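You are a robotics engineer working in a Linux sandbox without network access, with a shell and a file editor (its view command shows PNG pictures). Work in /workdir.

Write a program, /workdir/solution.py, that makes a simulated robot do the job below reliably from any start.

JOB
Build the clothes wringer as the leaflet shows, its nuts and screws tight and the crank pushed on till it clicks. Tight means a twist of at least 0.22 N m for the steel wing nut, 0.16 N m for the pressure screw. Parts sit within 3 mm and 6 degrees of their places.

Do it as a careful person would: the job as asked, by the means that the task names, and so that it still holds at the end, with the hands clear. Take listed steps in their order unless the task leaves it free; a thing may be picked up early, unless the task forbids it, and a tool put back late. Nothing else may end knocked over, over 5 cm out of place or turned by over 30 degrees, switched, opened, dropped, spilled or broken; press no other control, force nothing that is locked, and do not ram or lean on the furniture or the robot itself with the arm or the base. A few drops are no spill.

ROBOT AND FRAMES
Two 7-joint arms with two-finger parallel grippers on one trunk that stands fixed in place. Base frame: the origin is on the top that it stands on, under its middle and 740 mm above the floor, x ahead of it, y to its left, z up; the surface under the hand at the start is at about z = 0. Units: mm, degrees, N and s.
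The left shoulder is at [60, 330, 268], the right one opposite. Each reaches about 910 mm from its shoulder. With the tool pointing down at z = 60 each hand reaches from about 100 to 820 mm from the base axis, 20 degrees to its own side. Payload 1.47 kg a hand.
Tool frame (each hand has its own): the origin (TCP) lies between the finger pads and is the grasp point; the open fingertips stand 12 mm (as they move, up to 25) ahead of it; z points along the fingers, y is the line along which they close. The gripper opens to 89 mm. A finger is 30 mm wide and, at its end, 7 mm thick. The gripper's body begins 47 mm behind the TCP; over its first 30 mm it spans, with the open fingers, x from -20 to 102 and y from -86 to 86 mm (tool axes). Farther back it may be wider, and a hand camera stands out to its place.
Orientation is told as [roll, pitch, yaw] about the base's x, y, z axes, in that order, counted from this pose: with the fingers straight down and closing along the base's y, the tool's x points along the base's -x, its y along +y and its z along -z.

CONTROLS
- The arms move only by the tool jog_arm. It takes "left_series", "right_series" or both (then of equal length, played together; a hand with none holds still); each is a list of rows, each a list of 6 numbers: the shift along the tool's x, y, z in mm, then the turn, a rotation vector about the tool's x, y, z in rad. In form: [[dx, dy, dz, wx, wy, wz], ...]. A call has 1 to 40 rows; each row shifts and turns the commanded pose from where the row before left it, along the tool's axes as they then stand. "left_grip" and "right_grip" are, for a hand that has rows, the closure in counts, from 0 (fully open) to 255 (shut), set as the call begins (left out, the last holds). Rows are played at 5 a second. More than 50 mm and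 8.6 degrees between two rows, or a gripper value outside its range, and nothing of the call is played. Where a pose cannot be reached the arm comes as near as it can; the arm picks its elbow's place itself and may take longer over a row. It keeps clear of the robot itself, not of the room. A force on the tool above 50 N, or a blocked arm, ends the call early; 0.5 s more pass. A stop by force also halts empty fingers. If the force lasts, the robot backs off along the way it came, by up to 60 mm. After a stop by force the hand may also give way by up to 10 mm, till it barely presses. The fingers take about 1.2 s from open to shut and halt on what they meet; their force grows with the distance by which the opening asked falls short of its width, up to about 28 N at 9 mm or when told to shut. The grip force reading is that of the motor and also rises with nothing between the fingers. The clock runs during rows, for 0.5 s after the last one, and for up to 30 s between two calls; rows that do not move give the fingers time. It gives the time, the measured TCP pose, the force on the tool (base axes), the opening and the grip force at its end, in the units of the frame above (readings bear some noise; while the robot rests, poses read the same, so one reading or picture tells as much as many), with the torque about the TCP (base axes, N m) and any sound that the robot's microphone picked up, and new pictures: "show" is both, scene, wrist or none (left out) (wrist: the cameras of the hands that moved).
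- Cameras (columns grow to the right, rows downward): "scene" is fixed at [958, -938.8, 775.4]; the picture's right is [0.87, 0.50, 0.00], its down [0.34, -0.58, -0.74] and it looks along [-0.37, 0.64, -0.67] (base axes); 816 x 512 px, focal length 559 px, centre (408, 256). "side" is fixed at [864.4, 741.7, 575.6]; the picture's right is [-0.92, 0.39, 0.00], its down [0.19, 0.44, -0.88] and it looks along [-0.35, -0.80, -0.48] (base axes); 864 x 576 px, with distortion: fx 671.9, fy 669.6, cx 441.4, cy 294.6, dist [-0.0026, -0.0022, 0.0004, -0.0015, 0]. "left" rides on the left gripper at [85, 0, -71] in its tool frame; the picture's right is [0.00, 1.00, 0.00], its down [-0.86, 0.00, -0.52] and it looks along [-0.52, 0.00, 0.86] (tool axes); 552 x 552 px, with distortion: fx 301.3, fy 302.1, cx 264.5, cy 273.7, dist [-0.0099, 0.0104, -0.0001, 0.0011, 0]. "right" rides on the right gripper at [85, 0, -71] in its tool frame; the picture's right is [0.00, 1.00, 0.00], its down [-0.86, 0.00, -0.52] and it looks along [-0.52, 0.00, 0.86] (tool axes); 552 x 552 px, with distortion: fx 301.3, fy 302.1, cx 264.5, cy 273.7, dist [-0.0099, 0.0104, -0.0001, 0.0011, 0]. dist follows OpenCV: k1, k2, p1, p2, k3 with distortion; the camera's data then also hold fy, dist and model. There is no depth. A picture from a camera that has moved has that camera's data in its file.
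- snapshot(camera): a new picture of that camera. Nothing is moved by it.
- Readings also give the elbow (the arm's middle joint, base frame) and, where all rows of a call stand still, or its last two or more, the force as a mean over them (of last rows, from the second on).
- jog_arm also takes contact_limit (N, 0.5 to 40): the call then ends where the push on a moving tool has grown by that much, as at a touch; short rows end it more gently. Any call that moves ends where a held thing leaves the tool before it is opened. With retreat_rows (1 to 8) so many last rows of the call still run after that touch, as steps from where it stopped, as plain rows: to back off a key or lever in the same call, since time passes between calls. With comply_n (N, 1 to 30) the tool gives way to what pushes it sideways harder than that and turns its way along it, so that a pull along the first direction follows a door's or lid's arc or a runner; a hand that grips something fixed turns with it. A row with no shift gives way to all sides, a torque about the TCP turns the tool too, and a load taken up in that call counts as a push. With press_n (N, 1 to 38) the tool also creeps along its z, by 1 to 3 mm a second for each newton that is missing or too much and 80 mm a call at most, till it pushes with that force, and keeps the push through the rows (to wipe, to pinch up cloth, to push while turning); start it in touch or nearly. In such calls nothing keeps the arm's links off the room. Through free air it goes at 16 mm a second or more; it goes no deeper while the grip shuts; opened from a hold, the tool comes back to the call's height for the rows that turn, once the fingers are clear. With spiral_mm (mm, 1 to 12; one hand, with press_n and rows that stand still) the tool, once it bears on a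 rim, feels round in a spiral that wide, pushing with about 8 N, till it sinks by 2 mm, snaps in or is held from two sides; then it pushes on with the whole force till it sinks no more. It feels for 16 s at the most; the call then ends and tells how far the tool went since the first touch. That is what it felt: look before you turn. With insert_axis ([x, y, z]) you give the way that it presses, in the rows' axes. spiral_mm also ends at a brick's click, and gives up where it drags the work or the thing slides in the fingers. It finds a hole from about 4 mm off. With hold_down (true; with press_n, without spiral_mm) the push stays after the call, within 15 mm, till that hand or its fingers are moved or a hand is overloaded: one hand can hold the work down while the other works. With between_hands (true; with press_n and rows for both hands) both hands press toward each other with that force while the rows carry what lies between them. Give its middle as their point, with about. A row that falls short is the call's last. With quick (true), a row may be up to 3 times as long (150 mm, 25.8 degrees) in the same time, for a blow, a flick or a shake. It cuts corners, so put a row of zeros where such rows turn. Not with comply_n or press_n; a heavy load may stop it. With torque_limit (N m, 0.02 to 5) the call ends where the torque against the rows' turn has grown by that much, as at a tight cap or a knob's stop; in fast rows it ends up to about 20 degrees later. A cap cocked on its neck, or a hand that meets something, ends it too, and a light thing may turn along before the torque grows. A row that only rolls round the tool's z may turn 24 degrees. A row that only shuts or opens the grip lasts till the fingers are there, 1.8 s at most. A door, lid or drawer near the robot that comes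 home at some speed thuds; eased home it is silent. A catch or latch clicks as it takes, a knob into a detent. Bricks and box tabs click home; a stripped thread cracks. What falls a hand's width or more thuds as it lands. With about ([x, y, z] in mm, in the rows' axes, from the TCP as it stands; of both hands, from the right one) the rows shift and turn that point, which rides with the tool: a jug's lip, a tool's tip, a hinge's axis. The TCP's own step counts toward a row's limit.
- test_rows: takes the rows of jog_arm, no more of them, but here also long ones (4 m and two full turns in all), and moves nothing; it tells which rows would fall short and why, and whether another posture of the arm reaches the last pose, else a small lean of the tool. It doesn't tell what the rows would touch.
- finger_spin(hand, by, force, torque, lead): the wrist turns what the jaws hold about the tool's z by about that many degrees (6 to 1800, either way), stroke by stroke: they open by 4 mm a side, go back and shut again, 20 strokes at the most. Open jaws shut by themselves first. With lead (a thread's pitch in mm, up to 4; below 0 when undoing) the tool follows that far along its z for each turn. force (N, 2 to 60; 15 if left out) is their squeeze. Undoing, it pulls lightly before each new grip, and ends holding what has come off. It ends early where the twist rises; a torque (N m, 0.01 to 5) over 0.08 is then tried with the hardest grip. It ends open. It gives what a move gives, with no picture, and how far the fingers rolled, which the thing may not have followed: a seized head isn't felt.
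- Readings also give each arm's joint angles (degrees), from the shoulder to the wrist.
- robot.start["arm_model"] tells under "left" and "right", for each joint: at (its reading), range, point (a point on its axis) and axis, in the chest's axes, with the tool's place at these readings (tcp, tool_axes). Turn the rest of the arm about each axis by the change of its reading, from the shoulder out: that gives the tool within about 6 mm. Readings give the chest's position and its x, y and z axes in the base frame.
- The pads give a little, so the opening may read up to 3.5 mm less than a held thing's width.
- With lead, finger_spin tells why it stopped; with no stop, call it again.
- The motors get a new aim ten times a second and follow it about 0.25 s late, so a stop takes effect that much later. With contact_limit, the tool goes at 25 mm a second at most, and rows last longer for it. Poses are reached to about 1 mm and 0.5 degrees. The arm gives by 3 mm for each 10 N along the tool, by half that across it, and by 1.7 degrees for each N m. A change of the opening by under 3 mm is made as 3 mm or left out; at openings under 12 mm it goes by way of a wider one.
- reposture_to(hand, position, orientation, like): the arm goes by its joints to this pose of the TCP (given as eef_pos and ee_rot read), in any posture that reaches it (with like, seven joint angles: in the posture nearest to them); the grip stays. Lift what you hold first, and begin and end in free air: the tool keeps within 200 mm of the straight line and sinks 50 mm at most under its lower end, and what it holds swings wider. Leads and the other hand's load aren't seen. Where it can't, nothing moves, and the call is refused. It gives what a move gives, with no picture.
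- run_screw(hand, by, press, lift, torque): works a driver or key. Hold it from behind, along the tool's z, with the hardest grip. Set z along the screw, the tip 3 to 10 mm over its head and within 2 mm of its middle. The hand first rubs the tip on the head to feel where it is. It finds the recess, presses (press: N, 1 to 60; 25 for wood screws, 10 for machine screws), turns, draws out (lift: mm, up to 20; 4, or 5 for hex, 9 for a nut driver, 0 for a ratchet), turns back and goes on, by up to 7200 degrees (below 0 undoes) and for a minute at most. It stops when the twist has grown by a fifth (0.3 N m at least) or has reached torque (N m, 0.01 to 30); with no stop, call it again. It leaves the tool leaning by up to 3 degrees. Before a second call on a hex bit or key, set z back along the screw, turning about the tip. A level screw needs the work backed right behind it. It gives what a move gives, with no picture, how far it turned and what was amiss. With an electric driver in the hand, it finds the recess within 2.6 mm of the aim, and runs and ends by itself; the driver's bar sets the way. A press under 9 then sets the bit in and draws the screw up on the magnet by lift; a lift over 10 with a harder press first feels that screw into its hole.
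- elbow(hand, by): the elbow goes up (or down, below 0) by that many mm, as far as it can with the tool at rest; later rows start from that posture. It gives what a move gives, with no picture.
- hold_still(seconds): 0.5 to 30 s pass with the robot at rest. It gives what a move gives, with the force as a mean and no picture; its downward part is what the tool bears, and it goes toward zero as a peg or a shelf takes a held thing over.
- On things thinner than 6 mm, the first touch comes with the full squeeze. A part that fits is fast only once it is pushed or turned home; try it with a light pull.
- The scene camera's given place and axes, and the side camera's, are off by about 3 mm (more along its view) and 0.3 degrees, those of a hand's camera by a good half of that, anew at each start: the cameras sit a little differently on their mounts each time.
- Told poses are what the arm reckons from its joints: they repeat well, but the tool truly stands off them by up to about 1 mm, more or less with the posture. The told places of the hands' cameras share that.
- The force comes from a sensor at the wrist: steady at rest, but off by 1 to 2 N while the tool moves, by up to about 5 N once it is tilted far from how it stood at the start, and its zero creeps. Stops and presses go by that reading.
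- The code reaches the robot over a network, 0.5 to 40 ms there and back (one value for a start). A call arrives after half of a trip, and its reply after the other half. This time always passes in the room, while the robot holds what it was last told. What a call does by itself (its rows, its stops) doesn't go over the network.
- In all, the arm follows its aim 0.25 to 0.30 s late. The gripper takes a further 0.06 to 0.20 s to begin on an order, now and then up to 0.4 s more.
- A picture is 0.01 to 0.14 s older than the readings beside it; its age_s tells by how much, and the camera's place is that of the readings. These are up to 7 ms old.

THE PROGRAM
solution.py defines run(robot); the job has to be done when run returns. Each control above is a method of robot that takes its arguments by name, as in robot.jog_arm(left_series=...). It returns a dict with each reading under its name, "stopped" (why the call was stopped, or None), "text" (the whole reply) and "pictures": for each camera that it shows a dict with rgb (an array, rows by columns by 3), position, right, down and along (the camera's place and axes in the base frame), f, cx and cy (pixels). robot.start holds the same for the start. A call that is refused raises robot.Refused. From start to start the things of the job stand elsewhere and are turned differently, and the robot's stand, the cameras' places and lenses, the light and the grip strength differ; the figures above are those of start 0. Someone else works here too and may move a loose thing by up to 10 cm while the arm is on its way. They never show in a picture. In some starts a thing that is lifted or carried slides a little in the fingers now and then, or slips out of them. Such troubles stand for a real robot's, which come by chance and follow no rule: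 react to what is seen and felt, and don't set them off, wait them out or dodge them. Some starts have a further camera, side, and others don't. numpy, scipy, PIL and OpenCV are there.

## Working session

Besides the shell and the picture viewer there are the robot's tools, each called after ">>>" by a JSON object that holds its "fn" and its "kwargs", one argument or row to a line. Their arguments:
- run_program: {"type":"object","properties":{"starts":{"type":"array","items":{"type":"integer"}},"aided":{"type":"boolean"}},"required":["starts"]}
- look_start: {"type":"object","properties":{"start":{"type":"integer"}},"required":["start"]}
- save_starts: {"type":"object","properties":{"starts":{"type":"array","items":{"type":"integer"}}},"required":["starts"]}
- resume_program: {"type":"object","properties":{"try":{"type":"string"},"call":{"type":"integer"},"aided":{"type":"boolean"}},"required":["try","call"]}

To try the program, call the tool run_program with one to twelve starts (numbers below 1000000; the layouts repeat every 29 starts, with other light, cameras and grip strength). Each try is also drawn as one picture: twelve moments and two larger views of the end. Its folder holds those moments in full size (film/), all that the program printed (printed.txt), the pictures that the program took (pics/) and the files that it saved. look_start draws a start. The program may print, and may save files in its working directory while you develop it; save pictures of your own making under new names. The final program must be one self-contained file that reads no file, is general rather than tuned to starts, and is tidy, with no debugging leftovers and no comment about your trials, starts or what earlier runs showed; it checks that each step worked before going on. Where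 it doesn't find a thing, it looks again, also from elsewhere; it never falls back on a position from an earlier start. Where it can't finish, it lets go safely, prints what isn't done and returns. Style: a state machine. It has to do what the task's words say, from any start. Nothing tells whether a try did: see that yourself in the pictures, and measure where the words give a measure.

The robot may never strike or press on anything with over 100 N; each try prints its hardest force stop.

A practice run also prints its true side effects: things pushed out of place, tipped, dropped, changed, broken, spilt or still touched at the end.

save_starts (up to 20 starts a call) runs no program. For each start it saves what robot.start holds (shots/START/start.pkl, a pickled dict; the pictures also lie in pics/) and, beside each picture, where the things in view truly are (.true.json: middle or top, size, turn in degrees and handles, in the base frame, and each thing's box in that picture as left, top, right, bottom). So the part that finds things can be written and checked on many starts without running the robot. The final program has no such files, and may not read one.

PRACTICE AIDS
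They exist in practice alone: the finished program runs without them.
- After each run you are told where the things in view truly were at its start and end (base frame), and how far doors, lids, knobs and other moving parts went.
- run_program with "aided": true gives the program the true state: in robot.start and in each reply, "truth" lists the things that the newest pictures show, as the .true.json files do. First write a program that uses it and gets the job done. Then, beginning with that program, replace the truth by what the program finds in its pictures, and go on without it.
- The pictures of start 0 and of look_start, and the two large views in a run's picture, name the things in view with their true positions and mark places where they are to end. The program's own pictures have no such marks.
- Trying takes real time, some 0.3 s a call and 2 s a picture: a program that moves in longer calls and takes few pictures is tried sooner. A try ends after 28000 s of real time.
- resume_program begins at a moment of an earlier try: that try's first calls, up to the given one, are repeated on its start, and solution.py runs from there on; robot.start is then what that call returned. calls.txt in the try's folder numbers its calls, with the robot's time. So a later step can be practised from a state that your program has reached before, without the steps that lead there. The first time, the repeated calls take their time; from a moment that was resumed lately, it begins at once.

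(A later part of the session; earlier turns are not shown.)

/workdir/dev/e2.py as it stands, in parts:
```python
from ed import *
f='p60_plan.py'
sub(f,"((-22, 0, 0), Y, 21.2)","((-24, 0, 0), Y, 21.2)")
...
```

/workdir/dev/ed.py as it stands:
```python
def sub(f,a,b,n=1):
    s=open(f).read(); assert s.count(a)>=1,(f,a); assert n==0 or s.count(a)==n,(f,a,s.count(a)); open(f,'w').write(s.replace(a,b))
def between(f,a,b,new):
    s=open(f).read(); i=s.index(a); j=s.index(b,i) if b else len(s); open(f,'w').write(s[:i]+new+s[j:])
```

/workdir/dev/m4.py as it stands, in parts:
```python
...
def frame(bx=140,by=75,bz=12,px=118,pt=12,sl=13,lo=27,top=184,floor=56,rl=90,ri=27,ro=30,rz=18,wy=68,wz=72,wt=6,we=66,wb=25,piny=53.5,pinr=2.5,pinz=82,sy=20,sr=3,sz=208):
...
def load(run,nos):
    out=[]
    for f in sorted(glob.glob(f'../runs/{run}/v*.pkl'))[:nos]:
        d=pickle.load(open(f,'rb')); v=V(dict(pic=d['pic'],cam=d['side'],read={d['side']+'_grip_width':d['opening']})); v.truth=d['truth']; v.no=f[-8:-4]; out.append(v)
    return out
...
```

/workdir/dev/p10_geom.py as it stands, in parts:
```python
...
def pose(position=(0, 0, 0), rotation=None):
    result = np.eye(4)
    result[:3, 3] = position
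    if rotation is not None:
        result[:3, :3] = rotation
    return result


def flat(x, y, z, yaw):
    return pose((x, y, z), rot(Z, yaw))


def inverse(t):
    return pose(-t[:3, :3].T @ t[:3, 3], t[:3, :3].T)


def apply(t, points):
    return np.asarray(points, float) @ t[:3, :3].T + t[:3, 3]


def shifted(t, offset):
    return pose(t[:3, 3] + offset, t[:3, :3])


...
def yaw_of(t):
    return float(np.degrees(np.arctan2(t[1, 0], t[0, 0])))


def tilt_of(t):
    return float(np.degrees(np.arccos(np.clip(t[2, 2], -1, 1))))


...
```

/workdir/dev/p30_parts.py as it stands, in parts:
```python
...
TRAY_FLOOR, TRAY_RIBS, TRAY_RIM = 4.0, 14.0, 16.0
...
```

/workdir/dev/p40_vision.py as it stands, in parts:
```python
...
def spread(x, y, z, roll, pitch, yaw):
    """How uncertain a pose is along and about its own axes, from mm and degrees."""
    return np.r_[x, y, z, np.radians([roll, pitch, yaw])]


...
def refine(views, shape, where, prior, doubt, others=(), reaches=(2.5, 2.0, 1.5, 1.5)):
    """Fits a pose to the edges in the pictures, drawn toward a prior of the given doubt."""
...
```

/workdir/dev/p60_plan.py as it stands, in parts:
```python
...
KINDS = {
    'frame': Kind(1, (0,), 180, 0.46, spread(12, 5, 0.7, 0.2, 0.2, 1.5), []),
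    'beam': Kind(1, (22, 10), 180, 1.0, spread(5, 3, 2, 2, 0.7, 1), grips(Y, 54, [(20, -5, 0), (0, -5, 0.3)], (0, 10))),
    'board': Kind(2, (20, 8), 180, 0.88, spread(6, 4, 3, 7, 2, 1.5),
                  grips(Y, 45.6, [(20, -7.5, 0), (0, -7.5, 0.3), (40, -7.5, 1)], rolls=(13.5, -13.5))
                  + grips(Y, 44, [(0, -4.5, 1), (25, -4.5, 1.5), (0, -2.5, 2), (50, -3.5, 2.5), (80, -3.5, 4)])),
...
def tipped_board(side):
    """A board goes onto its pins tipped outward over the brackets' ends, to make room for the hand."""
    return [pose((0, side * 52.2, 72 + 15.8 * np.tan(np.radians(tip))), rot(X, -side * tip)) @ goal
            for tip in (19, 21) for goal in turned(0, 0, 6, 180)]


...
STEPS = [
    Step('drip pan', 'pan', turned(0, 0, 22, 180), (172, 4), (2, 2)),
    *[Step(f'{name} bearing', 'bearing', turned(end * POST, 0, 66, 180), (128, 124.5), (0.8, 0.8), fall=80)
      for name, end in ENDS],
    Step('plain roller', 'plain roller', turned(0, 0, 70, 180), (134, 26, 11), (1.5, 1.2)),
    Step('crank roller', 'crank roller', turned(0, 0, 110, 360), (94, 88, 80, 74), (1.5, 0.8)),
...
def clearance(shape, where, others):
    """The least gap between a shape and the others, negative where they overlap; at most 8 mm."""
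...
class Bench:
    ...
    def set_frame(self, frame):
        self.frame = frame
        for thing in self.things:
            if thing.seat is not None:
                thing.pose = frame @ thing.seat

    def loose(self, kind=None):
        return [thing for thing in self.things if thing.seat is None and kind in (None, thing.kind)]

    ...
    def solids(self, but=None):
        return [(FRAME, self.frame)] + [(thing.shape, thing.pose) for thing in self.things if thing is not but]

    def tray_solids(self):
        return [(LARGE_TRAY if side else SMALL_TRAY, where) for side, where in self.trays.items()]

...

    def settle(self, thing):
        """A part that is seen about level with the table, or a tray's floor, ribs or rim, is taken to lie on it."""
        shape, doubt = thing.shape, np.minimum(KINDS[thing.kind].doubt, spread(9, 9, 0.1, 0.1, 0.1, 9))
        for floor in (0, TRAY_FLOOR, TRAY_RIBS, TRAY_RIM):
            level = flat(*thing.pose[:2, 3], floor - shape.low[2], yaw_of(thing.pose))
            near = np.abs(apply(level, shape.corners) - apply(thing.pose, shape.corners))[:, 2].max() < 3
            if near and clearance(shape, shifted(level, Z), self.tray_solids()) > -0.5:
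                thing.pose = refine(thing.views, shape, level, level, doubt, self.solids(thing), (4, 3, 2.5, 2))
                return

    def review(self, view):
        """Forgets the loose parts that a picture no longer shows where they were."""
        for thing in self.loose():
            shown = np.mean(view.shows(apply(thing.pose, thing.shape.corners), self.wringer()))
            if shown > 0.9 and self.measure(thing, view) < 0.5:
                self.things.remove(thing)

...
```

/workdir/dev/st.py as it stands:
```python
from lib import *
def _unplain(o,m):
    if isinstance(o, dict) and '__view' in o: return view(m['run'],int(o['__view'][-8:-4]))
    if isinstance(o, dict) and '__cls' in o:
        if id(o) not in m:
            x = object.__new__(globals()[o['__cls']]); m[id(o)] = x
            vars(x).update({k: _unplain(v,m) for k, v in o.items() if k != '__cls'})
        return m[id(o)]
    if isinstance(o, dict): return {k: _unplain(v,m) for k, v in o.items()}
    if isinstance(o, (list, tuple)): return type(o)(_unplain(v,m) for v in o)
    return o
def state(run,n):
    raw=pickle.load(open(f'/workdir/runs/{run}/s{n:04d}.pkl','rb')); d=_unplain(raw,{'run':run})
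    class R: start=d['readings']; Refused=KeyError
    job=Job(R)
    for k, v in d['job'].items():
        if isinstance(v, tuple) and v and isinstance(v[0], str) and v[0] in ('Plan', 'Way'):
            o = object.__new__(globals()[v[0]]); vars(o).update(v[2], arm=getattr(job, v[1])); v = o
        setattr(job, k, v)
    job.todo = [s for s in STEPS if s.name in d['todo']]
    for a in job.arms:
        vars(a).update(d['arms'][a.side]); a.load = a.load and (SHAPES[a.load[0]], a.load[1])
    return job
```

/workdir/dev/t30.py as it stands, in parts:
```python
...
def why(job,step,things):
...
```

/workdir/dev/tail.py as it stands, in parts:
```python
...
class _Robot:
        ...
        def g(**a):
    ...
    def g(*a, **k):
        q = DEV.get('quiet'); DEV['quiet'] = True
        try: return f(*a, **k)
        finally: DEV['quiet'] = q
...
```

```bash
cd /workdir/dev; cat lib.py tail.py; cat > t40.py <<'EOF'
from t30 import *
r=os.path.basename(sorted(glob.glob('/workdir/runs/016_start26*'))[0]); print(r)
ss=sorted(int(g[-8:-4]) for g in glob.glob(f'/workdir/runs/{r}/s*.pkl')); j=state(r,ss[4]); b=j.bench; b.failed=[]
b.set_frame(flat(*b.frame[:2,3],0,yaw_of(b.frame)))
for t in b.things: print(t.kind,t.pose[:3,3].round(1),round(yaw_of(t.pose),1),round(tilt_of(t.pose),1))
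print({k:(v[:3,3].round(1),round(yaw_of(v),1)) for k,v in b.trays.items()})
th=max(b.loose('board'),key=lambda t:t.pose[1,3])
print(th.pose.round(3))
why(j,[s for s in STEPS if s.kind=='board'][0],[th])
EOF
python t40.py; grep -n "board" /workdir/runs/016_start26*/log.txt | head -5
```

```text
import glob,pickle,time,os
for _f in sorted(glob.glob('/workdir/dev/p[0-9][0-9]_*.py')): exec(compile(open(_f).read(),_f,'exec'))
from tools import montage
def mk(shot,mount=np.eye(4)): return View(shot['pic'],shot['read'][shot['cam']+'_grip_width'],mount,np.eye(4))
def draw(v,items,scale=2,margin=None,others=()):
    im=cv2.resize(v.rgb.clip(0,255).astype(np.uint8),None,fx=scale,fy=scale,interpolation=cv2.INTER_CUBIC); al=[]
    for k,(sh,T) in enumerate(items):
        P,_=v.edges(sh,T,others); uv=v.project(apply(T,P)); al.append(uv)
        for u in uv: cv2.circle(im,tuple(((u+.5)*scale*8-4).round().astype(int)),8,[(255,0,255),(0,255,255),(255,255,0)][k%3],-1,cv2.LINE_AA,3)
    al=np.vstack(al) if al else []
    if len(al) and margin is not None:
        a=np.maximum((al.min(0)-margin)*scale,0).astype(int); b=((al.max(0)+margin)*scale).astype(int); im=im[a[1]:b[1],a[0]:b[0]]
    return im
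np.set_printoptions(precision=2,suppress=True,linewidth=160)
def view(run,no):
    d=pickle.load(open(f'/workdir/runs/{run}/v{no:04d}.pkl','rb')); return View(d['pic'],d['opening'],d['mount'],d.get('shift',np.eye(4)))
def fits(run): return pickle.load(open(f'/workdir/runs/{run}/fits.pkl','rb'))
def shown(run,no,scale=2,margin=None,plain=False):
    v=view(run,no); im=cv2.resize(v.rgb.clip(0,255).astype(np.uint8),None,fx=scale,fy=scale,interpolation=cv2.INTER_CUBIC); al=[]
    for k,f in enumerate([f for f in fits(run) if f['no']==no and f['kind'] in SHAPES]):
        P,_=v.edges(SHAPES[f['kind']],f['where'],[(SHAPES[a],b) for a,b in f['others'] if a in SHAPES]); uv=v.project(apply(f['where'],P))
        if f['kind']!='frame' or not al: al.append(uv)
        if not plain:
          for u in uv: cv2.circle(im,tuple(((u+.5)*scale*8-4).round().astype(int)),8,[(255,0,255),(0,255,255),(255,255,0)][k%3],-1,cv2.LINE_AA,3)
    al=np.vstack(al) if al else []
    if len(al) and margin is not None:
        a=np.maximum((al.min(0)-margin)*scale,0).astype(int); b=((al.max(0)+margin)*scale).astype(int); im=im[a[1]:b[1],a[0]:b[0]]
    cv2.putText(im,f'{run[4:]} {no}',(3,14),0,.5,(255,255,0),1)
    return im


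# ======== dev hooks
import pickle, os, glob, time, traceback
np.set_printoptions(precision=2, suppress=True, linewidth=170)
DEV = dict(calls=0, shots=[], n=0, last=None)
class _Robot:
    def __init__(s, r): s._r = r; s.start = r.start; s.Refused = r.Refused
    def __getattr__(s, k):
        f = getattr(s._r, k)
        def g(**a):
            DEV['calls'] += 1
            rep = f(**a)
            if k != 'snapshot':
                extra = [l for l in rep['text'].split('\n') if not l.startswith(('t:', 'left_', 'right_', 'chest', 'left joints', 'right joints')) and l.strip()]
                if any('leant' in e for e in extra): print('   joints', rep['left_joint angles'], rep['right_joint angles'])
                if k == 'elbow': print('   elbow', a, '->', rep[a['hand'] + '_elbow'])
                if extra or (rep['stopped'] and 'asked' not in rep['stopped']): print('   #%d' % DEV['calls'], k, (rep['stopped'] or '').replace("the force on the tool changed by as much as was asked; the commanded pose now lies on the row's line, as far along as the tool got", 'CONTACT'), [e[:200] for e in extra if rep['stopped'] is None or rep['stopped'] not in e])
                DEV['t'] = rep['t']; DEV['rep'] = rep
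                if rep['t'] > globals().get('T_MAX', 1e9): raise SystemError('dev time cap')
            if rep.get('truth'): DEV['truth'] = rep['truth']; DEV['truth_no'] = DEV['calls']
            return rep
        return g
_look = Arm.look
def _lk(s):
    pic = s.robot.snapshot(camera=s.side)['pictures'][s.side]
    v = View(pic, s.opening, s.mount, s.shift); v.no = DEV['calls']; v.side = s.side; v.file = os.path.abspath('v%04d.pkl' % v.no)
    pickle.dump(dict(pic=pic, opening=s.opening, mount=s.mount, shift=s.shift, side=s.side, state=DEV.get('state'), truth=DEV.get('truth') if DEV.get('truth_no') == v.no else None), open('v%04d.pkl' % v.no, 'wb'))
    return v
Arm.look = _lk
def _name(shape): return next((k for k, v in SHAPES.items() if v is shape), '?')
_refine = refine
def refine(views, shape, where, prior, doubt, others=(), **k):
    out = _refine(views, shape, where, prior, doubt, others, **k)
    if not DEV.get('quiet'):
        v = views[-1]
        DEV.setdefault('fits', []).append(dict(no=v.no, kind=_name(shape), where=out, prior=prior, doubt=doubt, others=[(_name(a), b) for a, b in others], state=DEV.get('state')))
        print('    fit v%d %s d' % (v.no, _name(shape)), untwist(inverse(prior) @ out) * [1, 1, 1, 57.3, 57.3, 57.3], 'like %.2f' % (likeness(v, shape, out, others) or -1))
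    return out
def _quiet(f):
    def g(*a, **k):
        q = DEV.get('quiet'); DEV['quiet'] = True
        try: return f(*a, **k)
        finally: DEV['quiet'] = q
    return g
_ti = Bench.take_in
def _take_in(s, sightings):
    before = list(s.things); _ti(s, sightings)
    print('    took in', [(t.kind, round(l, 2), t.pose[:3, 3].round().tolist()) for l, t in sightings if t in s.things and t not in before], 'missing', s.missing())
Bench.take_in = _take_in
_insp = Job.inspect
def _inspect(s, seat):
    w, l = _insp(s, seat); print('    INSPECT', s.step.name, 'like %.2f' % l, untwist(inverse(seat) @ w) * [1, 1, 1, 57.3, 57.3, 57.3]); return w, l
Job.inspect = _inspect
_vs = Vice.shift
def _vshift(s, shifts):
    _vs(s, shifts); print('    vice', np.round(shifts, 1).tolist(), s.forces.round(1).tolist(), [apply(a.pose, (-15.5, 0, fingertip(a.opening))).round(1).tolist() for a in s.arms])
Vice.shift = _vshift
Bench.sightings = _quiet(Bench.sightings); Bench.review = _quiet(Bench.review)
_travel = Arm.travel
def _tr(s, goal, *a, **k):
    _travel(s, goal, *a, **k); DEV.setdefault('elbow', []).append((DEV['calls'], s.side, s.read('elbow'))); DEV.setdefault('lag', []).append((DEV['calls'], s.side, untwist(inverse(goal) @ s.pose) * [1, 1, 1, 57.3, 57.3, 57.3], bool(s.load)))
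Arm.travel = _tr
_play = Way.play
def _wp(s, poses, opening=None, rest=2, **limit):
    out = _play(s, poses, opening, rest, **limit)
    print('     %s t%.0f h %.1f/%.1f' % ('STOP' if out else '    ', DEV.get('t', 0), s.height, s.told), 'off', s.offset.round(1), 'want', s.wanted.round(1), 'F', s.force.round(1), 'T', s.torque, ('spin %.0f w %.1f' % (s.spin, s.arm.opening)) if s.spin else '')
    return out
Way.play = _wp
_NM = {'drip pan': 'pan', 'brass bearing': 'bearing', 'saddle block': 'saddle', 'coil spring': 'spring', 'pressure bar': 'bar', 'top beam': 'beam', 'steel wing nut': 'nut', 'pressure screw': 'screw', 'feed board': 'board', 'wringer frame': 'frame'}
def _truth(job):
    if DEV.get('truth') and job.thing:
        c = [t for t in DEV['truth'] if _NM.get(t['name'], t['name']) == job.thing.kind]
        if c:
            t = min(c, key=lambda t: np.linalg.norm(np.array(t['centre']) - job.thing.pose[:3, 3]))
            f = [t for t in DEV['truth'] if t['name'] == 'wringer frame']
            print('    TRUTH', job.thing.kind, 'in frame', apply(inverse(job.bench.frame), t['centre']).round(1), 'yaw', t.get('yaw'), 'tilt', t.get('tilt'), 'minus mine', (t['centre'] - job.thing.pose[:3, 3]).round(1), 'frame err', f and (f[0]['centre'] - job.bench.frame[:3, 3])[:2].round(1), round(yaw_of(job.bench.frame), 1))
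def _dump(job):
    def enc(v):
        if isinstance(v, (Plan, Way)): return (type(v).__name__, v.arm.side, {k: x for k, x in vars(v).items() if k != 'arm'})
        return v
    d = dict(job={k: enc(v) for k, v in vars(job).items() if k not in ('robot', 'arms', 'left', 'right', 'todo')}, todo=[s.name for s in job.todo],
             arms={a.side: dict(aim=a.aim, mount=a.mount, shift=a.shift, load=a.load and (_name(a.load[0]), a.load[1]), told_opening=a.told_opening) for a in job.arms},
             readings={k: v for k, v in job.left.readings.items() if k not in ('pictures', 'truth')}, calls=DEV['calls'])
    return d
class _U(pickle.Unpickler):
    def find_class(s, m, n): return globals()[n] if n in ('Bench', 'Thing', 'Grip', 'Plan', 'Step') else super().find_class(m, n)
def _plain(o):
    if isinstance(o, View): return {'__view': getattr(o, 'file', None)}
    if type(o).__name__ in ('Bench', 'Thing', 'Grip', 'Step', 'Hunt'):
        if id(o) not in _plain.m: _plain.m[id(o)] = {'__cls': type(o).__name__}; _plain.m[id(o)].update({k: _plain(v) for k, v in vars(o).items()})
        return _plain.m[id(o)]
    if isinstance(o, dict): return {k: _plain(v) for k, v in o.items()}
    if isinstance(o, (list, tuple)): return type(o)(_plain(v) for v in o)
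    return o
def _view(f):
    d = pickle.load(open(f, 'rb')); v = View(d['pic'], d['opening'], d['mount'], d['shift']); v.file = f; v.no = int(f[-8:-4]); return v
def _unplain(o):
    if isinstance(o, dict) and '__view' in o: return _view(os.path.join(os.path.dirname(RESUME), os.path.basename(o['__view'])) if not os.path.exists(o['__view']) else o['__view'])
    if isinstance(o, dict) and '__cls' in o:
        if id(o) not in _unplain.m:
            x = object.__new__(globals()[o['__cls']]); _unplain.m[id(o)] = x
            vars(x).update({k: _unplain(v) for k, v in o.items() if k != '__cls'})
        return _unplain.m[id(o)]
    if isinstance(o, dict): return {k: _unplain(v) for k, v in o.items()}
    if isinstance(o, (list, tuple)): return type(o)(_unplain(v) for v in o)
    return o
def _wrap(name):
    f = getattr(Job, name)
    def g(s):
        DEV['state'] = (name, s.todo[0].name if s.todo else None)
        _plain.m = {}
        pickle.dump(dict(_plain(_dump(s)), state=name), open('s%04d.pkl' % DEV['calls'], 'wb'))
        pickle.dump(DEV.get('fits', []), open('fits.pkl', 'wb'))
        print('[%d t=%.0f r=%.0f] %s: %s' % (DEV['calls'], DEV.get('t', 0), time.time() - DEV['t0'], name, DEV['state'][1]),
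              (s.plan.arm.side, s.plan.grip.pose[:3, 3], round(s.plan.grip.cost, 1), s.plan.opening, s.plan.release, s.step.lasting, round(tilt_of(s.plan.goal))) if name == 'approach' else (s.arm.opening, s.arm.wrench) if name == 'carry' else '')
        if STOP and (name, DEV['state'][1]) == STOP: return None
        out = f(s)
        if name in ('check', 'approach'): _truth(s)
        return out
    g.__name__ = name
    setattr(Job, name, g)
for _n in STATES: _wrap(_n) if hasattr(Job, _n) else None
def run(robot):
    import contextlib
    with open('log.txt', 'w', buffering=1) as log, contextlib.redirect_stdout(log): _run(robot)
    print(open('log.txt').read().strip().split('\n')[-1])
def _run(robot):
    DEV['t0'] = time.time()
    r = _Robot(robot); first = None
    if RESUME:
        _unplain.m = {}; raw = pickle.load(open(RESUME, 'rb')); d = _unplain(raw)
        r.start = {**d['readings'], **robot.start}; DEV['calls'] = d['calls']
    job = Job(r)
    if RESUME:
        for k, v in d['job'].items():
            if isinstance(v, tuple) and v and isinstance(v[0], str) and v[0] in ('Plan', 'Way'):
                o = object.__new__(globals()[v[0]]); vars(o).update(v[2], arm=getattr(job, v[1])); v = o
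            setattr(job, k, v)
        job.todo = [s for s in STEPS if s.name in d['todo']]
        if job.step and job.step.lasting and job.todo and job.step.name == job.todo[0].name: job.step = job.todo[0]
        if job.way: job.way.step = job.step
        for a in job.arms:
            vars(a).update(d['arms'][a.side]); a.load = a.load and (SHAPES[a.load[0]], a.load[1])
        Job.wake = lambda s: getattr(s, FIRST or d['state'])
    try:
        if 'EXTRA' in globals(): EXTRA(job)
        job.run()
    except Exception:
        traceback.print_exc(file=__import__('sys').stdout)
    pickle.dump(DEV.get('fits', []), open('fits.pkl', 'wb'))
    pickle.dump(DEV.get('lag', []), open('lag.pkl', 'wb')); pickle.dump(DEV.get('elbow', []), open('elbow.pkl', 'wb'))
    print('END', DEV.get('state'), 'calls', DEV['calls'], 't', DEV.get('t'), 'real', round(time.time() - DEV['t0']))
016_start26
beam [532.3 154.6  20.7] 3.7 1.4
board [527.9 227.6  17.9] 3.8 2.6
board [ 480.1 -642.    22. ] 169.1 0.9
bar [536.2  85.9  17.9] 3.7 1.0
crank roller [ 514.5 -493.5   24.5] -4.6 0.5
plain roller [ 533.7 -422.6   24.2] 175.6 0.6
pan [540.5  17.7  13.4] 3.9 1.1
crank [ 604.  -160.9   15.2] 0.1 0.1
saddle [ 464.6 -549.5   18. ] 149.0 1.0
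saddle [ 407.  -554.1   18.2] 86.1 0.6
bearing [ 562.9 -566.5   13.6] 85.1 0.6
screw [ 600.7 -259.1    3.5] 89.3 0.5
screw [ 599.9 -318.     4. ] 91.0 0.9
nut [ 658.8 -258.9    3.9] 90.1 0.2
nut [ 658.7 -317.2    3.8] 89.0 0.3
spring [ 658.9 -206.5    3.9] 0.0 0.1
spring [ 598.7 -206.9    4. ] -0.0 0.7
bearing [ 621.6 -574.3   14.3] 178.4 0.4
{1: (array([535.1, 117.3,   0. ]), 3.6), 0: (array([ 627.9, -208.7,    0. ]), 0.0), -1: (array([ 525.3, -522.7,    0. ]), 175.3)}
[[  1.    -0.07   0.01 527.89]
 [  0.07   1.    -0.04 227.63]
 [ -0.01   0.04   1.    17.94]
 [  0.     0.     0.     1.  ]]
board [527.89 227.63  17.94] yaw 4 tilt 3 frame [ 470.39 -198.17    0.  ] 88
  left [-20.     3.67  15.27] reach False wind 11 str 0.58 open None cl tray -2.2 cl [] fr 8.0 minz 5.2 goals [0, 1, 2, 3]
  left [20.    3.67 15.27] reach False wind 10 str 0.64 open None cl tray -2.2 cl [] fr 8.0 minz 4.9 goals [0, 1, 2, 3]
  left [-20.     3.67  15.27] reach True wind 191 str 0.58 open None cl tray -2.2 cl [] fr 8.0 minz 5.2 goals [1, 3]
  left [20.    3.67 15.27] reach True wind 190 str 0.64 open None cl tray -2.2 cl [] fr 8.0 minz 4.9 goals [1, 3]
  left [-20.    -3.67  15.27] reach True wind 25 str 0.64 open None cl tray -1.5 cl [('beam', 1.6)] fr 8.0 minz 2.5 goals [0, 2]
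  left [20.   -3.67 15.27] reach True wind 23 str 0.7 open None cl tray -1.8 cl [('beam', 1.6)] fr 8.0 minz 2.2 goals [0, 2]
  left [-20.    -3.67  15.27] reach True wind 205 str 0.64 open None cl tray -1.5 cl [('beam', 1.6)] fr 8.0 minz 2.5 goals [0, 1, 2, 3]
  left [20.   -3.67 15.27] reach True wind 203 str 0.7 open None cl tray -1.8 cl [('beam', 1.6)] fr 8.0 minz 2.2 goals [0, 1, 2, 3]
  left [ 0.    3.67 15.27] reach False wind 10 str 0.61 open None cl tray -2.2 cl [] fr 8.0 minz 5.1 goals [0, 1, 2, 3]
  left [ 0.    3.67 15.27] reach True wind 190 str 0.61 open None cl tray -2.2 cl [] fr 8.0 minz 5.1 goals [1, 3]
  left [ 0.   -3.67 15.27] reach True wind 24 str 0.67 open None cl tray -1.6 cl [('beam', 1.6)] fr 8.0 minz 2.4 goals [0, 2]
  left [ 0.   -3.67 15.27] reach True wind 204 str 0.67 open None cl tray -1.6 cl [('beam', 1.6)] fr 8.0 minz 2.4 goals [0, 1, 2, 3]
  left [-40.     3.67  15.27] reach False wind 11 str 0.55 open None cl tray -2.2 cl [] fr 8.0 minz 5.4 goals [0, 1, 2, 3]
  left [40.    3.67 15.27] reach False wind 9 str 0.67 open None cl tray -2.2 cl [] fr 8.0 minz 4.8 goals [0, 1, 2, 3]
  left [-40.     3.67  15.27] reach True wind 191 str 0.55 open None cl tray -2.2 cl [] fr 8.0 minz 5.4 goals [1, 3]
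  left [40.    3.67 15.27] reach True wind 189 str 0.67 open None cl tray -2.2 cl [] fr 8.0 minz 4.8 goals [1, 3]
  left [-40.    -3.67  15.27] reach True wind 26 str 0.61 open None cl tray -1.3 cl [('beam', 1.6)] fr 8.0 minz 2.7 goals [0, 2]
  left [40.   -3.67 15.27] reach True wind 22 str 0.72 open None cl tray -1.9 cl [('beam', 1.6)] fr 8.0 minz 2.1 goals [0, 2]
  left [-40.    -3.67  15.27] reach True wind 206 str 0.61 open None cl tray -1.3 cl [('beam', 1.6)] fr 8.0 minz 2.7 goals [0, 1, 2, 3]
  left [40.   -3.67 15.27] reach True wind 202 str 0.72 open None cl tray -1.9 cl [('beam', 1.6)] fr 8.0 minz 2.1 goals [0, 1, 2, 3]
  left [ 0.   0.  18.9] reach True wind 17 str 0.63 open None cl tray -0.7 cl [] fr 8.0 minz 12.7 goals [0, 2]
  left [ 0.   0.  18.9] reach True wind 197 str 0.63 open None cl tray -0.7 cl [] fr 8.0 minz 12.7 goals [1, 3]
  left [-25.    0.   18.9] reach True wind 18 str 0.59 open None cl tray -0.5 cl [] fr 8.0 minz 12.9 goals [0, 2]
  left [25.   0.  18.9] reach True wind 17 str 0.67 open None cl tray -0.9 cl [] fr 8.0 minz 12.5 goals [0, 2]
  left [-25.    0.   18.9] reach True wind 198 str 0.59 open None cl tray -0.5 cl [] fr 8.0 minz 12.9 goals [1, 3]
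  left [25.   0.  18.9] reach True wind 197 str 0.67 open None cl tray -0.9 cl [] fr 8.0 minz 12.5 goals [1, 3]
  left [ 0.   0.  20.9] reach True wind 17 str 0.63 open None cl tray 1.2 cl [] fr 8.0 minz 14.7 goals [0, 2]
  left [ 0.   0.  20.9] reach True wind 197 str 0.63 open None cl tray 1.2 cl [] fr 8.0 minz 14.7 goals [1, 3]
  left [-50.    0.   19.9] reach True wind 19 str 0.56 open None cl tray 0.6 cl [] fr 8.0 minz 14.1 goals [0, 2]
  left [50.   0.  19.9] reach True wind 16 str 0.7 open None cl tray -0.1 cl [] fr 8.0 minz 13.3 goals [0, 2]
  left [-50.    0.   19.9] reach True wind 199 str 0.56 open None cl tray 0.6 cl [] fr 8.0 minz 14.1 goals [1, 3]
  left [50.   0.  19.9] reach True wind 196 str 0.7 open None cl tray -0.1 cl [] fr 8.0 minz 13.3 goals [1, 3]
  left [-80.    0.   19.9] reach True wind 21 str 0.51 open None cl tray 0.9 cl [] fr 8.0 minz 14.3 goals [0, 2]
  left [80.   0.  19.9] reach False wind 15 str 0.75 open None cl tray -0.3 cl [] fr 8.0 minz 13.1 goals [0, 2]
  left [-80.    0.   19.9] reach True wind 201 str 0.51 open None cl tray 0.9 cl [] fr 8.0 minz 14.3 goals [1, 3]
  left [80.   0.  19.9] reach True wind 195 str 0.75 open None cl tray -0.3 cl [] fr 8.0 minz 13.1 goals [1, 3]
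  right [-20.     3.67  15.27] reach False wind 310 str 1.05 open None cl tray -2.2 cl [] fr 8.0 minz 5.2 goals [1, 3]
  right [20.    3.67 15.27] reach False wind 312 str 1.09 open None cl tray -2.2 cl [] fr 8.0 minz 4.9 goals [1, 3]
  right [-20.     3.67  15.27] reach False wind 130 str 1.05 open None cl tray -2.2 cl [] fr 8.0 minz 5.2 goals [1, 3]
  right [20.    3.67 15.27] reach False wind 132 str 1.09 open None cl tray -2.2 cl [] fr 8.0 minz 4.9 goals [1, 2, 3]
  right [-20.    -3.67  15.27] reach True wind 317 str 0.91 open None cl tray -1.5 cl [('beam', 1.6)] fr 8.0 minz 2.5 goals [0, 2, 3]
  right [20.   -3.67 15.27] reach True wind 319 str 0.96 open None cl tray -1.8 cl [('beam', 1.6)] fr 8.0 minz 2.2 goals [0, 2]
  right [-20.    -3.67  15.27] reach True wind 137 str 0.91 open None cl tray -1.5 cl [('beam', 1.6)] fr 8.0 minz 2.5 goals [0, 2]
  right [20.   -3.67 15.27] reach True wind 139 str 0.96 open None cl tray -1.8 cl [('beam', 1.6)] fr 8.0 minz 2.2 goals [0, 2]
  right [ 0.    3.67 15.27] reach False wind 311 str 1.07 open None cl tray -2.2 cl [] fr 8.0 minz 5.1 goals [1, 3]
  right [ 0.    3.67 15.27] reach False wind 131 str 1.07 open None cl tray -2.2 cl [] fr 8.0 minz 5.1 goals [1, 3]
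  right [ 0.   -3.67 15.27] reach True wind 318 str 0.93 open None cl tray -1.6 cl [('beam', 1.6)] fr 8.0 minz 2.4 goals [0, 2]
  right [ 0.   -3.67 15.27] reach True wind 138 str 0.93 open None cl tray -1.6 cl [('beam', 1.6)] fr 8.0 minz 2.4 goals [0, 2]
  right [-40.     3.67  15.27] reach False wind 309 str 1.03 open None cl tray -2.2 cl [] fr 8.0 minz 5.4 goals [1, 3]
  right [40.    3.67 15.27] reach False wind 314 str 1.11 open None cl tray -2.2 cl [] fr 8.0 minz 4.8 goals [1, 3]
  right [-40.     3.67  15.27] reach False wind 129 str 1.03 open None cl tray -2.2 cl [] fr 8.0 minz 5.4 goals [1, 3]
  right [40.    3.67 15.27] reach False wind 134 str 1.11 open None cl tray -2.2 cl [] fr 8.0 minz 4.8 goals [0, 1, 2, 3]
  right [-40.    -3.67  15.27] reach True wind 316 str 0.89 open None cl tray -1.3 cl [('beam', 1.6)] fr 8.0 minz 2.7 goals [0, 1, 2, 3]
  right [40.   -3.67 15.27] reach False wind 320 str 0.98 open None cl tray -1.9 cl [('beam', 1.6)] fr 8.0 minz 2.1 goals [0, 2]
  right [-40.    -3.67  15.27] reach True wind 136 str 0.89 open None cl tray -1.3 cl [('beam', 1.6)] fr 8.0 minz 2.7 goals [0, 2]
  right [40.   -3.67 15.27] reach False wind 140 str 0.98 open None cl tray -1.9 cl [('beam', 1.6)] fr 8.0 minz 2.1 goals [0, 2]
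  right [ 0.   0.  18.9] reach False wind 315 str 0.99 open None cl tray -0.7 cl [] fr 8.0 minz 12.7 goals [0, 1, 2, 3]
  right [ 0.   0.  18.9] reach False wind 135 str 0.99 open None cl tray -0.7 cl [] fr 8.0 minz 12.7 goals [0, 1, 2, 3]
  right [-25.    0.   18.9] reach False wind 313 str 0.97 open None cl tray -0.5 cl [] fr 8.0 minz 12.9 goals [0, 1, 2, 3]
  right [25.   0.  18.9] reach False wind 316 str 1.02 open None cl tray -0.9 cl [] fr 8.0 minz 12.5 goals [0, 1, 2, 3]
  right [-25.    0.   18.9] reach False wind 133 str 0.97 open None cl tray -0.5 cl [] fr 8.0 minz 12.9 goals [0, 1, 2, 3]
  right [25.   0.  18.9] reach False wind 136 str 1.02 open None cl tray -0.9 cl [] fr 8.0 minz 12.5 goals [0, 1, 2, 3]
  right [ 0.   0.  20.9] reach False wind 315 str 0.99 open None cl tray 1.2 cl [] fr 8.0 minz 14.7 goals [0, 1, 2, 3]
  right [ 0.   0.  20.9] reach False wind 135 str 0.99 open None cl tray 1.2 cl [] fr 8.0 minz 14.7 goals [0, 1, 2, 3]
  right [-50.    0.   19.9] reach True wind 312 str 0.94 open None cl tray 0.6 cl [] fr 8.0 minz 14.1 goals [0, 1, 2, 3]
  right [50.   0.  19.9] reach False wind 317 str 1.05 open None cl tray -0.1 cl [] fr 8.0 minz 13.3 goals [0, 1, 2, 3]
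  right [-50.    0.   19.9] reach True wind 132 str 0.94 open None cl tray 0.6 cl [] fr 8.0 minz 14.1 goals [0, 1, 2, 3]
  right [50.   0.  19.9] reach False wind 137 str 1.05 open None cl tray -0.1 cl [] fr 8.0 minz 13.3 goals [0, 1, 2, 3]
  right [-80.    0.   19.9] reach True wind 310 str 0.91 open None cl tray 0.9 cl [] fr 8.0 minz 14.3 goals [0, 1, 3]
  right [80.   0.  19.9] reach False wind 319 str 1.08 open None cl tray -0.3 cl [] fr 8.0 minz 13.1 goals [0, 1, 2]
  right [-80.    0.   19.9] reach True wind 130 str 0.91 open None cl tray 0.9 cl [] fr 8.0 minz 14.3 goals [0, 1, 3]
  right [80.   0.  19.9] reach False wind 139 str 1.08 open None cl tray -0.3 cl [] fr 8.0 minz 13.1 goals [0, 1, 2]
8:    took in [('beam', 1.08, [532.0, 155.0, 21.0]), ('board', 1.11, [528.0, 228.0, 18.0]), ('bar', 0.93, [536.0, 86.0, 18.0]), ('pan', np.float64(1.07), [541.0, 18.0, 14.0]), ('crank', 0.92, [604.0, -161.0, 15.0]), ('screw', 1.37, [601.0, -259.0, 3.0]), ('nut', 1.35, [659.0, -259.0, 4.0]), ('spring', 0.99, [659.0, -206.0, 4.0]), ('spring', 0.85, [599.0, -207.0, 4.0]), ('board', 0.96, [480.0, -642.0, 22.0]), ('crank roller', 1.02, [515.0, -494.0, 24.0]), ('plain roller', 1.18, [534.0, -423.0, 24.0]), ('saddle', 1.25, [465.0, -549.0, 18.0]), ('saddle', 1.21, [407.0, -554.0, 18.0]), ('bearing', 1.29, [563.0, -567.0, 14.0]), ('bearing', 0.62, [622.0, -574.0, 14.0]), ('screw', 1.17, [600.0, -318.0, 4.0]), ('nut', 1.3, [659.0, -317.0, 4.0])] missing []
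679:[602 t=1248 r=6683] choose: near feed board 
680:[602 t=1248 r=6683] approach: near feed board ('right', array([-20.  ,  -5.47,  17.88]), np.float64(0.6), 59.6, 0.0, True, 18)
681:    fit v604 board d [ 0.58 -1.17  0.91 -0.32  0.92  0.33] like 0.95
682:    fit v604 board d [ 0.72 -1.27  2.22 -1.56  1.52  0.49] like 0.94
```

```bash
cd /workdir/dev; cat > e3.py <<'EOF'
from ed import *
between('p60_plan.py', '    def settle(self, thing):', '    def review(self, view):', '''    def settle(self, thing):
        """A part that is seen about level with the table, or a tray's floor, ribs or rim, is taken to lie on it."""
        shape, doubt = thing.shape, np.minimum(KINDS[thing.kind].doubt, spread(9, 9, 0.1, 0.1, 0.1, 9))

        def miss(level):
            return np.abs(apply(level, shape.corners) - apply(thing.pose, shape.corners))[:, 2].max()

        *levels, on_rim = (flat(*thing.pose[:2, 3], floor - shape.low[2], yaw_of(thing.pose))
                           for floor in (0, TRAY_FLOOR, TRAY_RIBS, TRAY_RIM))
        levels = [level for level in levels if clearance(shape, shifted(level, Z), self.tray_solids()) > -0.5]
        level = min(levels or [on_rim], key=miss)
        if miss(level) < 3 + np.ptp(shape.corners) / 100 / len(thing.views) ** 2:
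            thing.pose = refine(thing.views, shape, level, level, doubt, self.solids(thing), (4, 3, 2.5, 2))

''')
sub('p60_plan.py','for tip in (19, 21)','for tip in (20, 21, 22)')
EOF
cat ed.py; python e3.py; grep -n "def settle" -A22 p60_plan.py; (python t39.py 0 > /tmp/a0.txt 2>&1 & python t39.py 1 > /tmp/a1.txt 2>&1; wait); cat /tmp/a0.txt /tmp/a1.txt
```

```text
def sub(f,a,b,n=1):
    s=open(f).read(); assert s.count(a)>=1,(f,a); assert n==0 or s.count(a)==n,(f,a,s.count(a)); open(f,'w').write(s.replace(a,b))
def between(f,a,b,new):
    s=open(f).read(); i=s.index(a); j=s.index(b,i) if b else len(s); open(f,'w').write(s[:i]+new+s[j:])
298:    def settle(self, thing):
299-        """A part that is seen about level with the table, or a tray's floor, ribs or rim, is taken to lie on it."""
300-        shape, doubt = thing.shape, np.minimum(KINDS[thing.kind].doubt, spread(9, 9, 0.1, 0.1, 0.1, 9))
301-
302-        def miss(level):
303-            return np.abs(apply(level, shape.corners) - apply(thing.pose, shape.corners))[:, 2].max()
304-
305-        *levels, on_rim = (flat(*thing.pose[:2, 3], floor - shape.low[2], yaw_of(thing.pose))
306-                           for floor in (0, TRAY_FLOOR, TRAY_RIBS, TRAY_RIM))
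307-        levels = [level for level in levels if clearance(shape, shifted(level, Z), self.tray_solids()) > -0.5]
308-        level = min(levels or [on_rim], key=miss)
309-        if miss(level) < 3 + np.ptp(shape.corners) / 100 / len(thing.views) ** 2:
310-            thing.pose = refine(thing.views, shape, level, level, doubt, self.solids(thing), (4, 3, 2.5, 2))
311-
312-    def review(self, view):
313-        """Forgets the loose parts that a picture no longer shows where they were."""
314-        for thing in self.loose():
315-            shown = np.mean(view.shows(apply(thing.pose, thing.shape.corners), self.wringer()))
316-            if shown > 0.9 and self.measure(thing, view) < 0.5:
317-                self.things.remove(thing)
318-
319-    def take_in(self, sightings):
320-        """Adds the sightings that are still missing and overlap nothing known: clear ones and plain kinds first."""
   odd board [568.3 269.6  22. ] 22.5 0.0
   odd board [ 554.4 -597.2   22. ] 22.1 0.0
016_start0
   drip pan  right g[-22.   0.  22.] c0.0 op60 tip0 rel0.0
   plain roller  right g[-22.   0.  15.] c0.0 op46 tip0 rel0.0
   near feed board  left g[-20.  -4.  15.] c0.0 op60 tip20 rel0.0
   far feed board  right g[-20.  -4.  15.] c0.0 op60 tip20 rel0.0
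   crank  right g[ 0. 20. 22.] c1.1 op24 tip74 rel0.0
   12 s
   odd beam [468.4 132.   24. ] 24.0 0.0
   odd board [469.6 250.9  15.8] 15.8 19.5
   odd board [ 547.2 -655.9   22. ] 22.0 0.0
016_start14
   drip pan  right g[-22.   0.  26.] c1.0 op64 tip0 rel0.0
   left saddle  right g[ 0. 15. 16.] c0.0 op43 tip0 rel3.0
   pressure bar  right g[20.  0. 19.] c0.6 op38 tip0 rel0.0
   near feed board  left g[ 0.  4. 15.] c0.3 op60 tip20 rel0.0
   far feed board  right g[20. -4. 15.] c0.0 op60 tip20 rel0.0
   crank  right g[ 0. 19. 22.] c1.1 op24 tip82 rel0.0
   12 s
   odd beam [484.  176.7  24. ] 24.0 0.1
016_start23
   drip pan  right g[-22.   0.  26.] c1.0 op64 tip0 rel0.0
   plain roller  right g[22.  0. 15.] c0.0 op50 tip0 rel0.0
   near feed board  left g[-20.  -4.  15.] c0.0 op60 tip20 rel0.0
   far feed board  right g[20. -4. 15.] c0.0 op60 tip20 rel0.0
   crank  right g[ 0. 19. 22.] c1.1 op24 tip82 rel0.0
   12 s
016_start3
   drip pan  right g[22.  0. 22.] c0.0 op60 tip0 rel0.0
   plain roller  right g[-22.   0.  15.] c0.0 op50 tip0 rel0.0
   top beam  right g[24.  0. 19.] c0.8 op68 tip0 rel0.0
   near feed board  left g[20.  4. 15.] c0.0 op60 tip20 rel0.0
   far feed board  right g[-20.   4.  15.] c0.0 op60 tip20 rel0.0
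   crank  right g[ 0. 19. 22.] c1.1 op24 tip82 rel0.0
   12 s
   odd board [540.7 249.7  20.8] 20.8 15.7
   odd board [ 463.4 -657.7   22. ] 20.1 0.0
016_start5
   drip pan  right g[-22.   0.  26.] c1.0 op64 tip0 rel0.0
   left saddle  right g[  0. -15.  16.] c0.0 op43 tip0 rel3.0
   near feed board  left g[-20.  -4.  15.] c0.0 op60 tip20 rel0.0
   far feed board  right g[20.  4. 15.] c0.0 op60 tip20 rel0.0
   crank  right g[ 0. 19. 22.] c1.1 op24 tip82 rel0.0
   12 s
   odd board [ 512.9 -464.5   22. ] 22.2 0.0
016_start8
   drip pan  left g[-22.   0.  26.] c1.0 op64 tip0 rel0.0
   plain roller  right g[-22.   0.  15.] c0.0 op50 tip0 rel0.0
   near feed board  left g[ 0. -4. 15.] c0.3 op60 tip20 rel0.0
   far feed board  right g[-20.  -4.  15.] c0.6 op60 tip20 rel0.0
   crank  right g[ 0. 19. 22.] c1.1 op24 tip82 rel0.0
   14 s
   odd board [593.2 248.4  21.2] 21.2 4.0
   odd pan [523.6  44.4  16. ] 16.0 1.1
016_start1
   plain roller  right g[-22.   0.  15.] c0.0 op50 tip0 rel0.0
   near feed board  left g[ 0. -4. 15.] c0.3 op60 tip20 rel0.0
   far feed board  right g[-20.   4.  15.] c0.0 op60 tip20 rel0.0
   crank  right g[ 0. 19. 22.] c1.1 op24 tip82 rel0.0
   12 s
016_start2
   drip pan  right g[-22.   0.  26.] c1.0 op64 tip0 rel0.0
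   plain roller  right g[22.  0. 15.] c0.0 op50 tip0 rel0.0
   left saddle  right g[ 0.  0. 28.] c2.0 op22 tip0 rel48.0
   near feed board  left g[-20.  -4.  15.] c0.0 op60 tip20 rel0.0
   far feed board  right g[20. -4. 15.] c0.0 op60 tip20 rel0.0
   crank  right g[ 0. 19. 22.] c1.1 op24 tip74 rel0.0
   13 s
   odd board [ 479.8 -641.9   22. ] 22.0 0.0
016_start26
   drip pan  right g[-22.   0.  26.] c1.0 op64 tip0 rel0.0
   plain roller  right g[22.  0. 15.] c0.0 op50 tip0 rel0.0
   top beam  right g[-24.   0.  19.] c0.8 op68 tip0 rel0.0
   near feed board  left g[-20.  -4.  15.] c0.0 op60 tip20 rel0.0
   far feed board  right g[20. -4. 15.] c0.0 op60 tip20 rel0.0
  NO PLAN crank
   14 s
   odd board [ 532.6 -641.    20.4] 20.4 6.1
   odd pan [521.5   6.4  16.2] 16.2 1.2
016_start4
   plain roller  right g[-22.   0.  15.] c0.0 op50 tip0 rel0.0
   top beam  right g[24.  0. 19.] c0.8 op68 tip0 rel0.0
   near feed board  left g[20.  4. 15.] c0.0 op60 tip20 rel0.0
   far feed board DETOUR [ 531. -634.   20.] right g[ 0.  0. 19.] c1.0 op58 tip0 rel0.0
   far feed board  right g[20. -4. 15.] c0.0 op60 tip20 rel0.0
   crank  right g[ 0. 19. 22.] c1.1 op24 tip82 rel0.0
   12 s
   odd board [584.9 332.7  22. ] 21.6 0.0
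016_start7
   drip pan  left g[-22.   0.  26.] c1.0 op64 tip0 rel0.0
   plain roller  right g[-22.   0.  15.] c0.0 op50 tip0 rel0.0
   left saddle  right g[ 0.  0. 28.] c2.0 op22 tip0 rel48.0
   near feed board  left g[20.  4. 15.] c0.0 op60 tip20 rel0.0
   far feed board  right g[-20.   4.  15.] c0.0 op60 tip20 rel0.0
   crank  right g[ 0. 19. 22.] c1.1 op24 tip74 rel0.0
   13 s
   odd pan [535.8  -2.9  16.5] 16.5 1.0
016_start9
   plain roller  right g[-22.   0.  15.] c0.0 op50 tip0 rel0.0
   top beam  right g[-24.   0.  19.] c0.8 op68 tip0 rel0.0
   near feed board  left g[-20.  -4.  15.] c0.0 op60 tip20 rel0.0
   far feed board  right g[-20.   4.  15.] c0.0 op60 tip20 rel0.0
   crank  right g[ 0. 20. 22.] c1.1 op24 tip74 rel0.0
   12 s
```

```bash
cd /workdir/dev; cat > t41.py <<'EOF'
from st import *
for s in (1,4,5,14,23,9,26):
    r=f'016_start{s}'
    seen={}
    for f in sorted(glob.glob(f'/workdir/runs/{r}/v*.pkl'))[:12]:
        d=pickle.load(open(f,'rb'))
        for t in d['truth'] or []:
            if t['name'] in('feed board','drip pan','top beam','pressure bar'): seen.setdefault((t['name'],tuple(np.round(np.array(t['centre'][:2])/20))),t)
    print(r)
    ss=sorted(int(g[-8:-4]) for g in glob.glob(f'/workdir/runs/{r}/s*.pkl')); j=state(r,ss[4]); b=j.bench
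    for t in seen.values(): 
        side=1 if t['centre'][1]>b.frame[1,3] else -1
        print('   ',t['name'],t['centre'],t.get('yaw'),t.get('tilt'),'in tray',apply(inverse(b.trays[side]),t['centre']).round(1), round(yaw_of(b.trays[side]),1))
EOF
python t41.py
```

```text
016_start1
    drip pan [525.0, 43.0, 14.0] -180.0 0 in tray [  -0.1 -101.9   14. ] 0.0
    feed board [531.0, -583.0, 20.0] -180.0 0 in tray [  0.6 106.4  20. ] 180.0
    feed board [592.0, 248.0, 19.0] 0.0 4 in tray [ 66.9 103.1  19. ] 0.0
    pressure bar [525.0, 112.0, 20.0] -180.0 0 in tray [ -0.1 -32.9  20. ] 0.0
    top beam [525.0, 181.0, 22.0] -180.0 0 in tray [-0.1 36.1 22. ] 0.0
016_start4
    drip pan [523.0, 7.0, 14.0] 177.0 0 in tray [   1.  -100.9   14. ] -2.7
    feed board [533.0, -639.0, 20.0] -176.0 0 in tray [ -1.3 105.5  20. ] -175.9
    feed board [533.0, 217.0, 20.0] 177.0 0 in tray [  1.2 109.3  20. ] -2.7
    pressure bar [526.0, 76.0, 20.0] 177.0 0 in tray [  0.8 -31.8  20. ] -2.7
    top beam [529.0, 145.0, 22.0] 177.0 0 in tray [ 0.5 37.2 22. ] -2.7
016_start5
    drip pan [521.0, 3.0, 14.0] -178.0 0 in tray [  0.7 -99.7  14. ] 1.9
    feed board [466.0, -658.0, 22.0] -9.0 0 in tray [ 55.2 138.2  22. ] 176.1
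    feed board [540.0, 251.0, 21.0] 17.0 15 in tray [ 28.  147.5  21. ] 1.9
    pressure bar [518.0, 72.0, 20.0] -178.0 0 in tray [  0.  -30.7  20. ] 1.9
    top beam [516.0, 141.0, 22.0] -178.0 0 in tray [ 0.3 38.4 22. ] 1.9
016_start14
    drip pan [525.0, 4.0, 14.0] 180.0 0 in tray [ -0.5 -99.8  14. ] 0.0
    feed board [548.0, -655.0, 22.0] 164.0 2 in tray [-24.5 129.3  22. ] 180.0
    feed board [470.0, 250.0, 20.0] -8.0 21 in tray [-55.5 146.2  20. ] 0.0
    pressure bar [525.0, 73.0, 20.0] 180.0 0 in tray [ -0.5 -30.8  20. ] 0.0
    top beam [468.0, 133.0, 21.0] -178.0 4 in tray [-57.5  29.2  21. ] 0.0
016_start23
    drip pan [537.0, 40.0, 14.0] -180.0 0 in tray [ -1.3 -99.9  14. ] 1.0
    feed board [509.0, -584.0, 20.0] 176.0 0 in tray [  0.8 105.3  20. ] 176.3
    feed board [537.0, 251.0, 20.0] -180.0 0 in tray [  2.2 111.1  20. ] 1.0
    pressure bar [537.0, 109.0, 20.0] -180.0 0 in tray [ -0.2 -30.9  20. ] 1.0
    top beam [485.0, 176.0, 20.0] 2.0 4 in tray [-51.1  37.   20. ] 1.0
016_start9
    drip pan [535.0, -3.0, 14.0] 180.0 0 in tray [  -1.7 -100.9   14. ] 0.0
    feed board [538.0, -621.0, 20.0] -179.0 0 in tray [  1.6 105.9  20. ] -179.4
    feed board [536.0, 208.0, 20.0] 180.0 0 in tray [ -0.7 110.1  20. ] 0.0
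    pressure bar [535.0, 66.0, 20.0] 180.0 0 in tray [ -1.7 -31.9  20. ] 0.0
    top beam [536.0, 135.0, 22.0] 180.0 0 in tray [-0.7 37.1 22. ] 0.0
016_start26
    drip pan [542.0, 16.0, 14.0] -176.0 0 in tray [   0.5 -101.5   14. ] 3.6
    feed board [480.0, -643.0, 22.0] 169.0 0 in tray [ 35.4 123.6  22. ] 175.3
    feed board [529.0, 226.0, 20.0] -176.0 0 in tray [  0.8 108.9  20. ] 3.6
    pressure bar [538.0, 84.0, 20.0] -176.0 0 in tray [  0.8 -33.4  20. ] 3.6
    top beam [534.0, 153.0, 22.0] -176.0 0 in tray [ 1.1 35.7 22. ] 3.6
```

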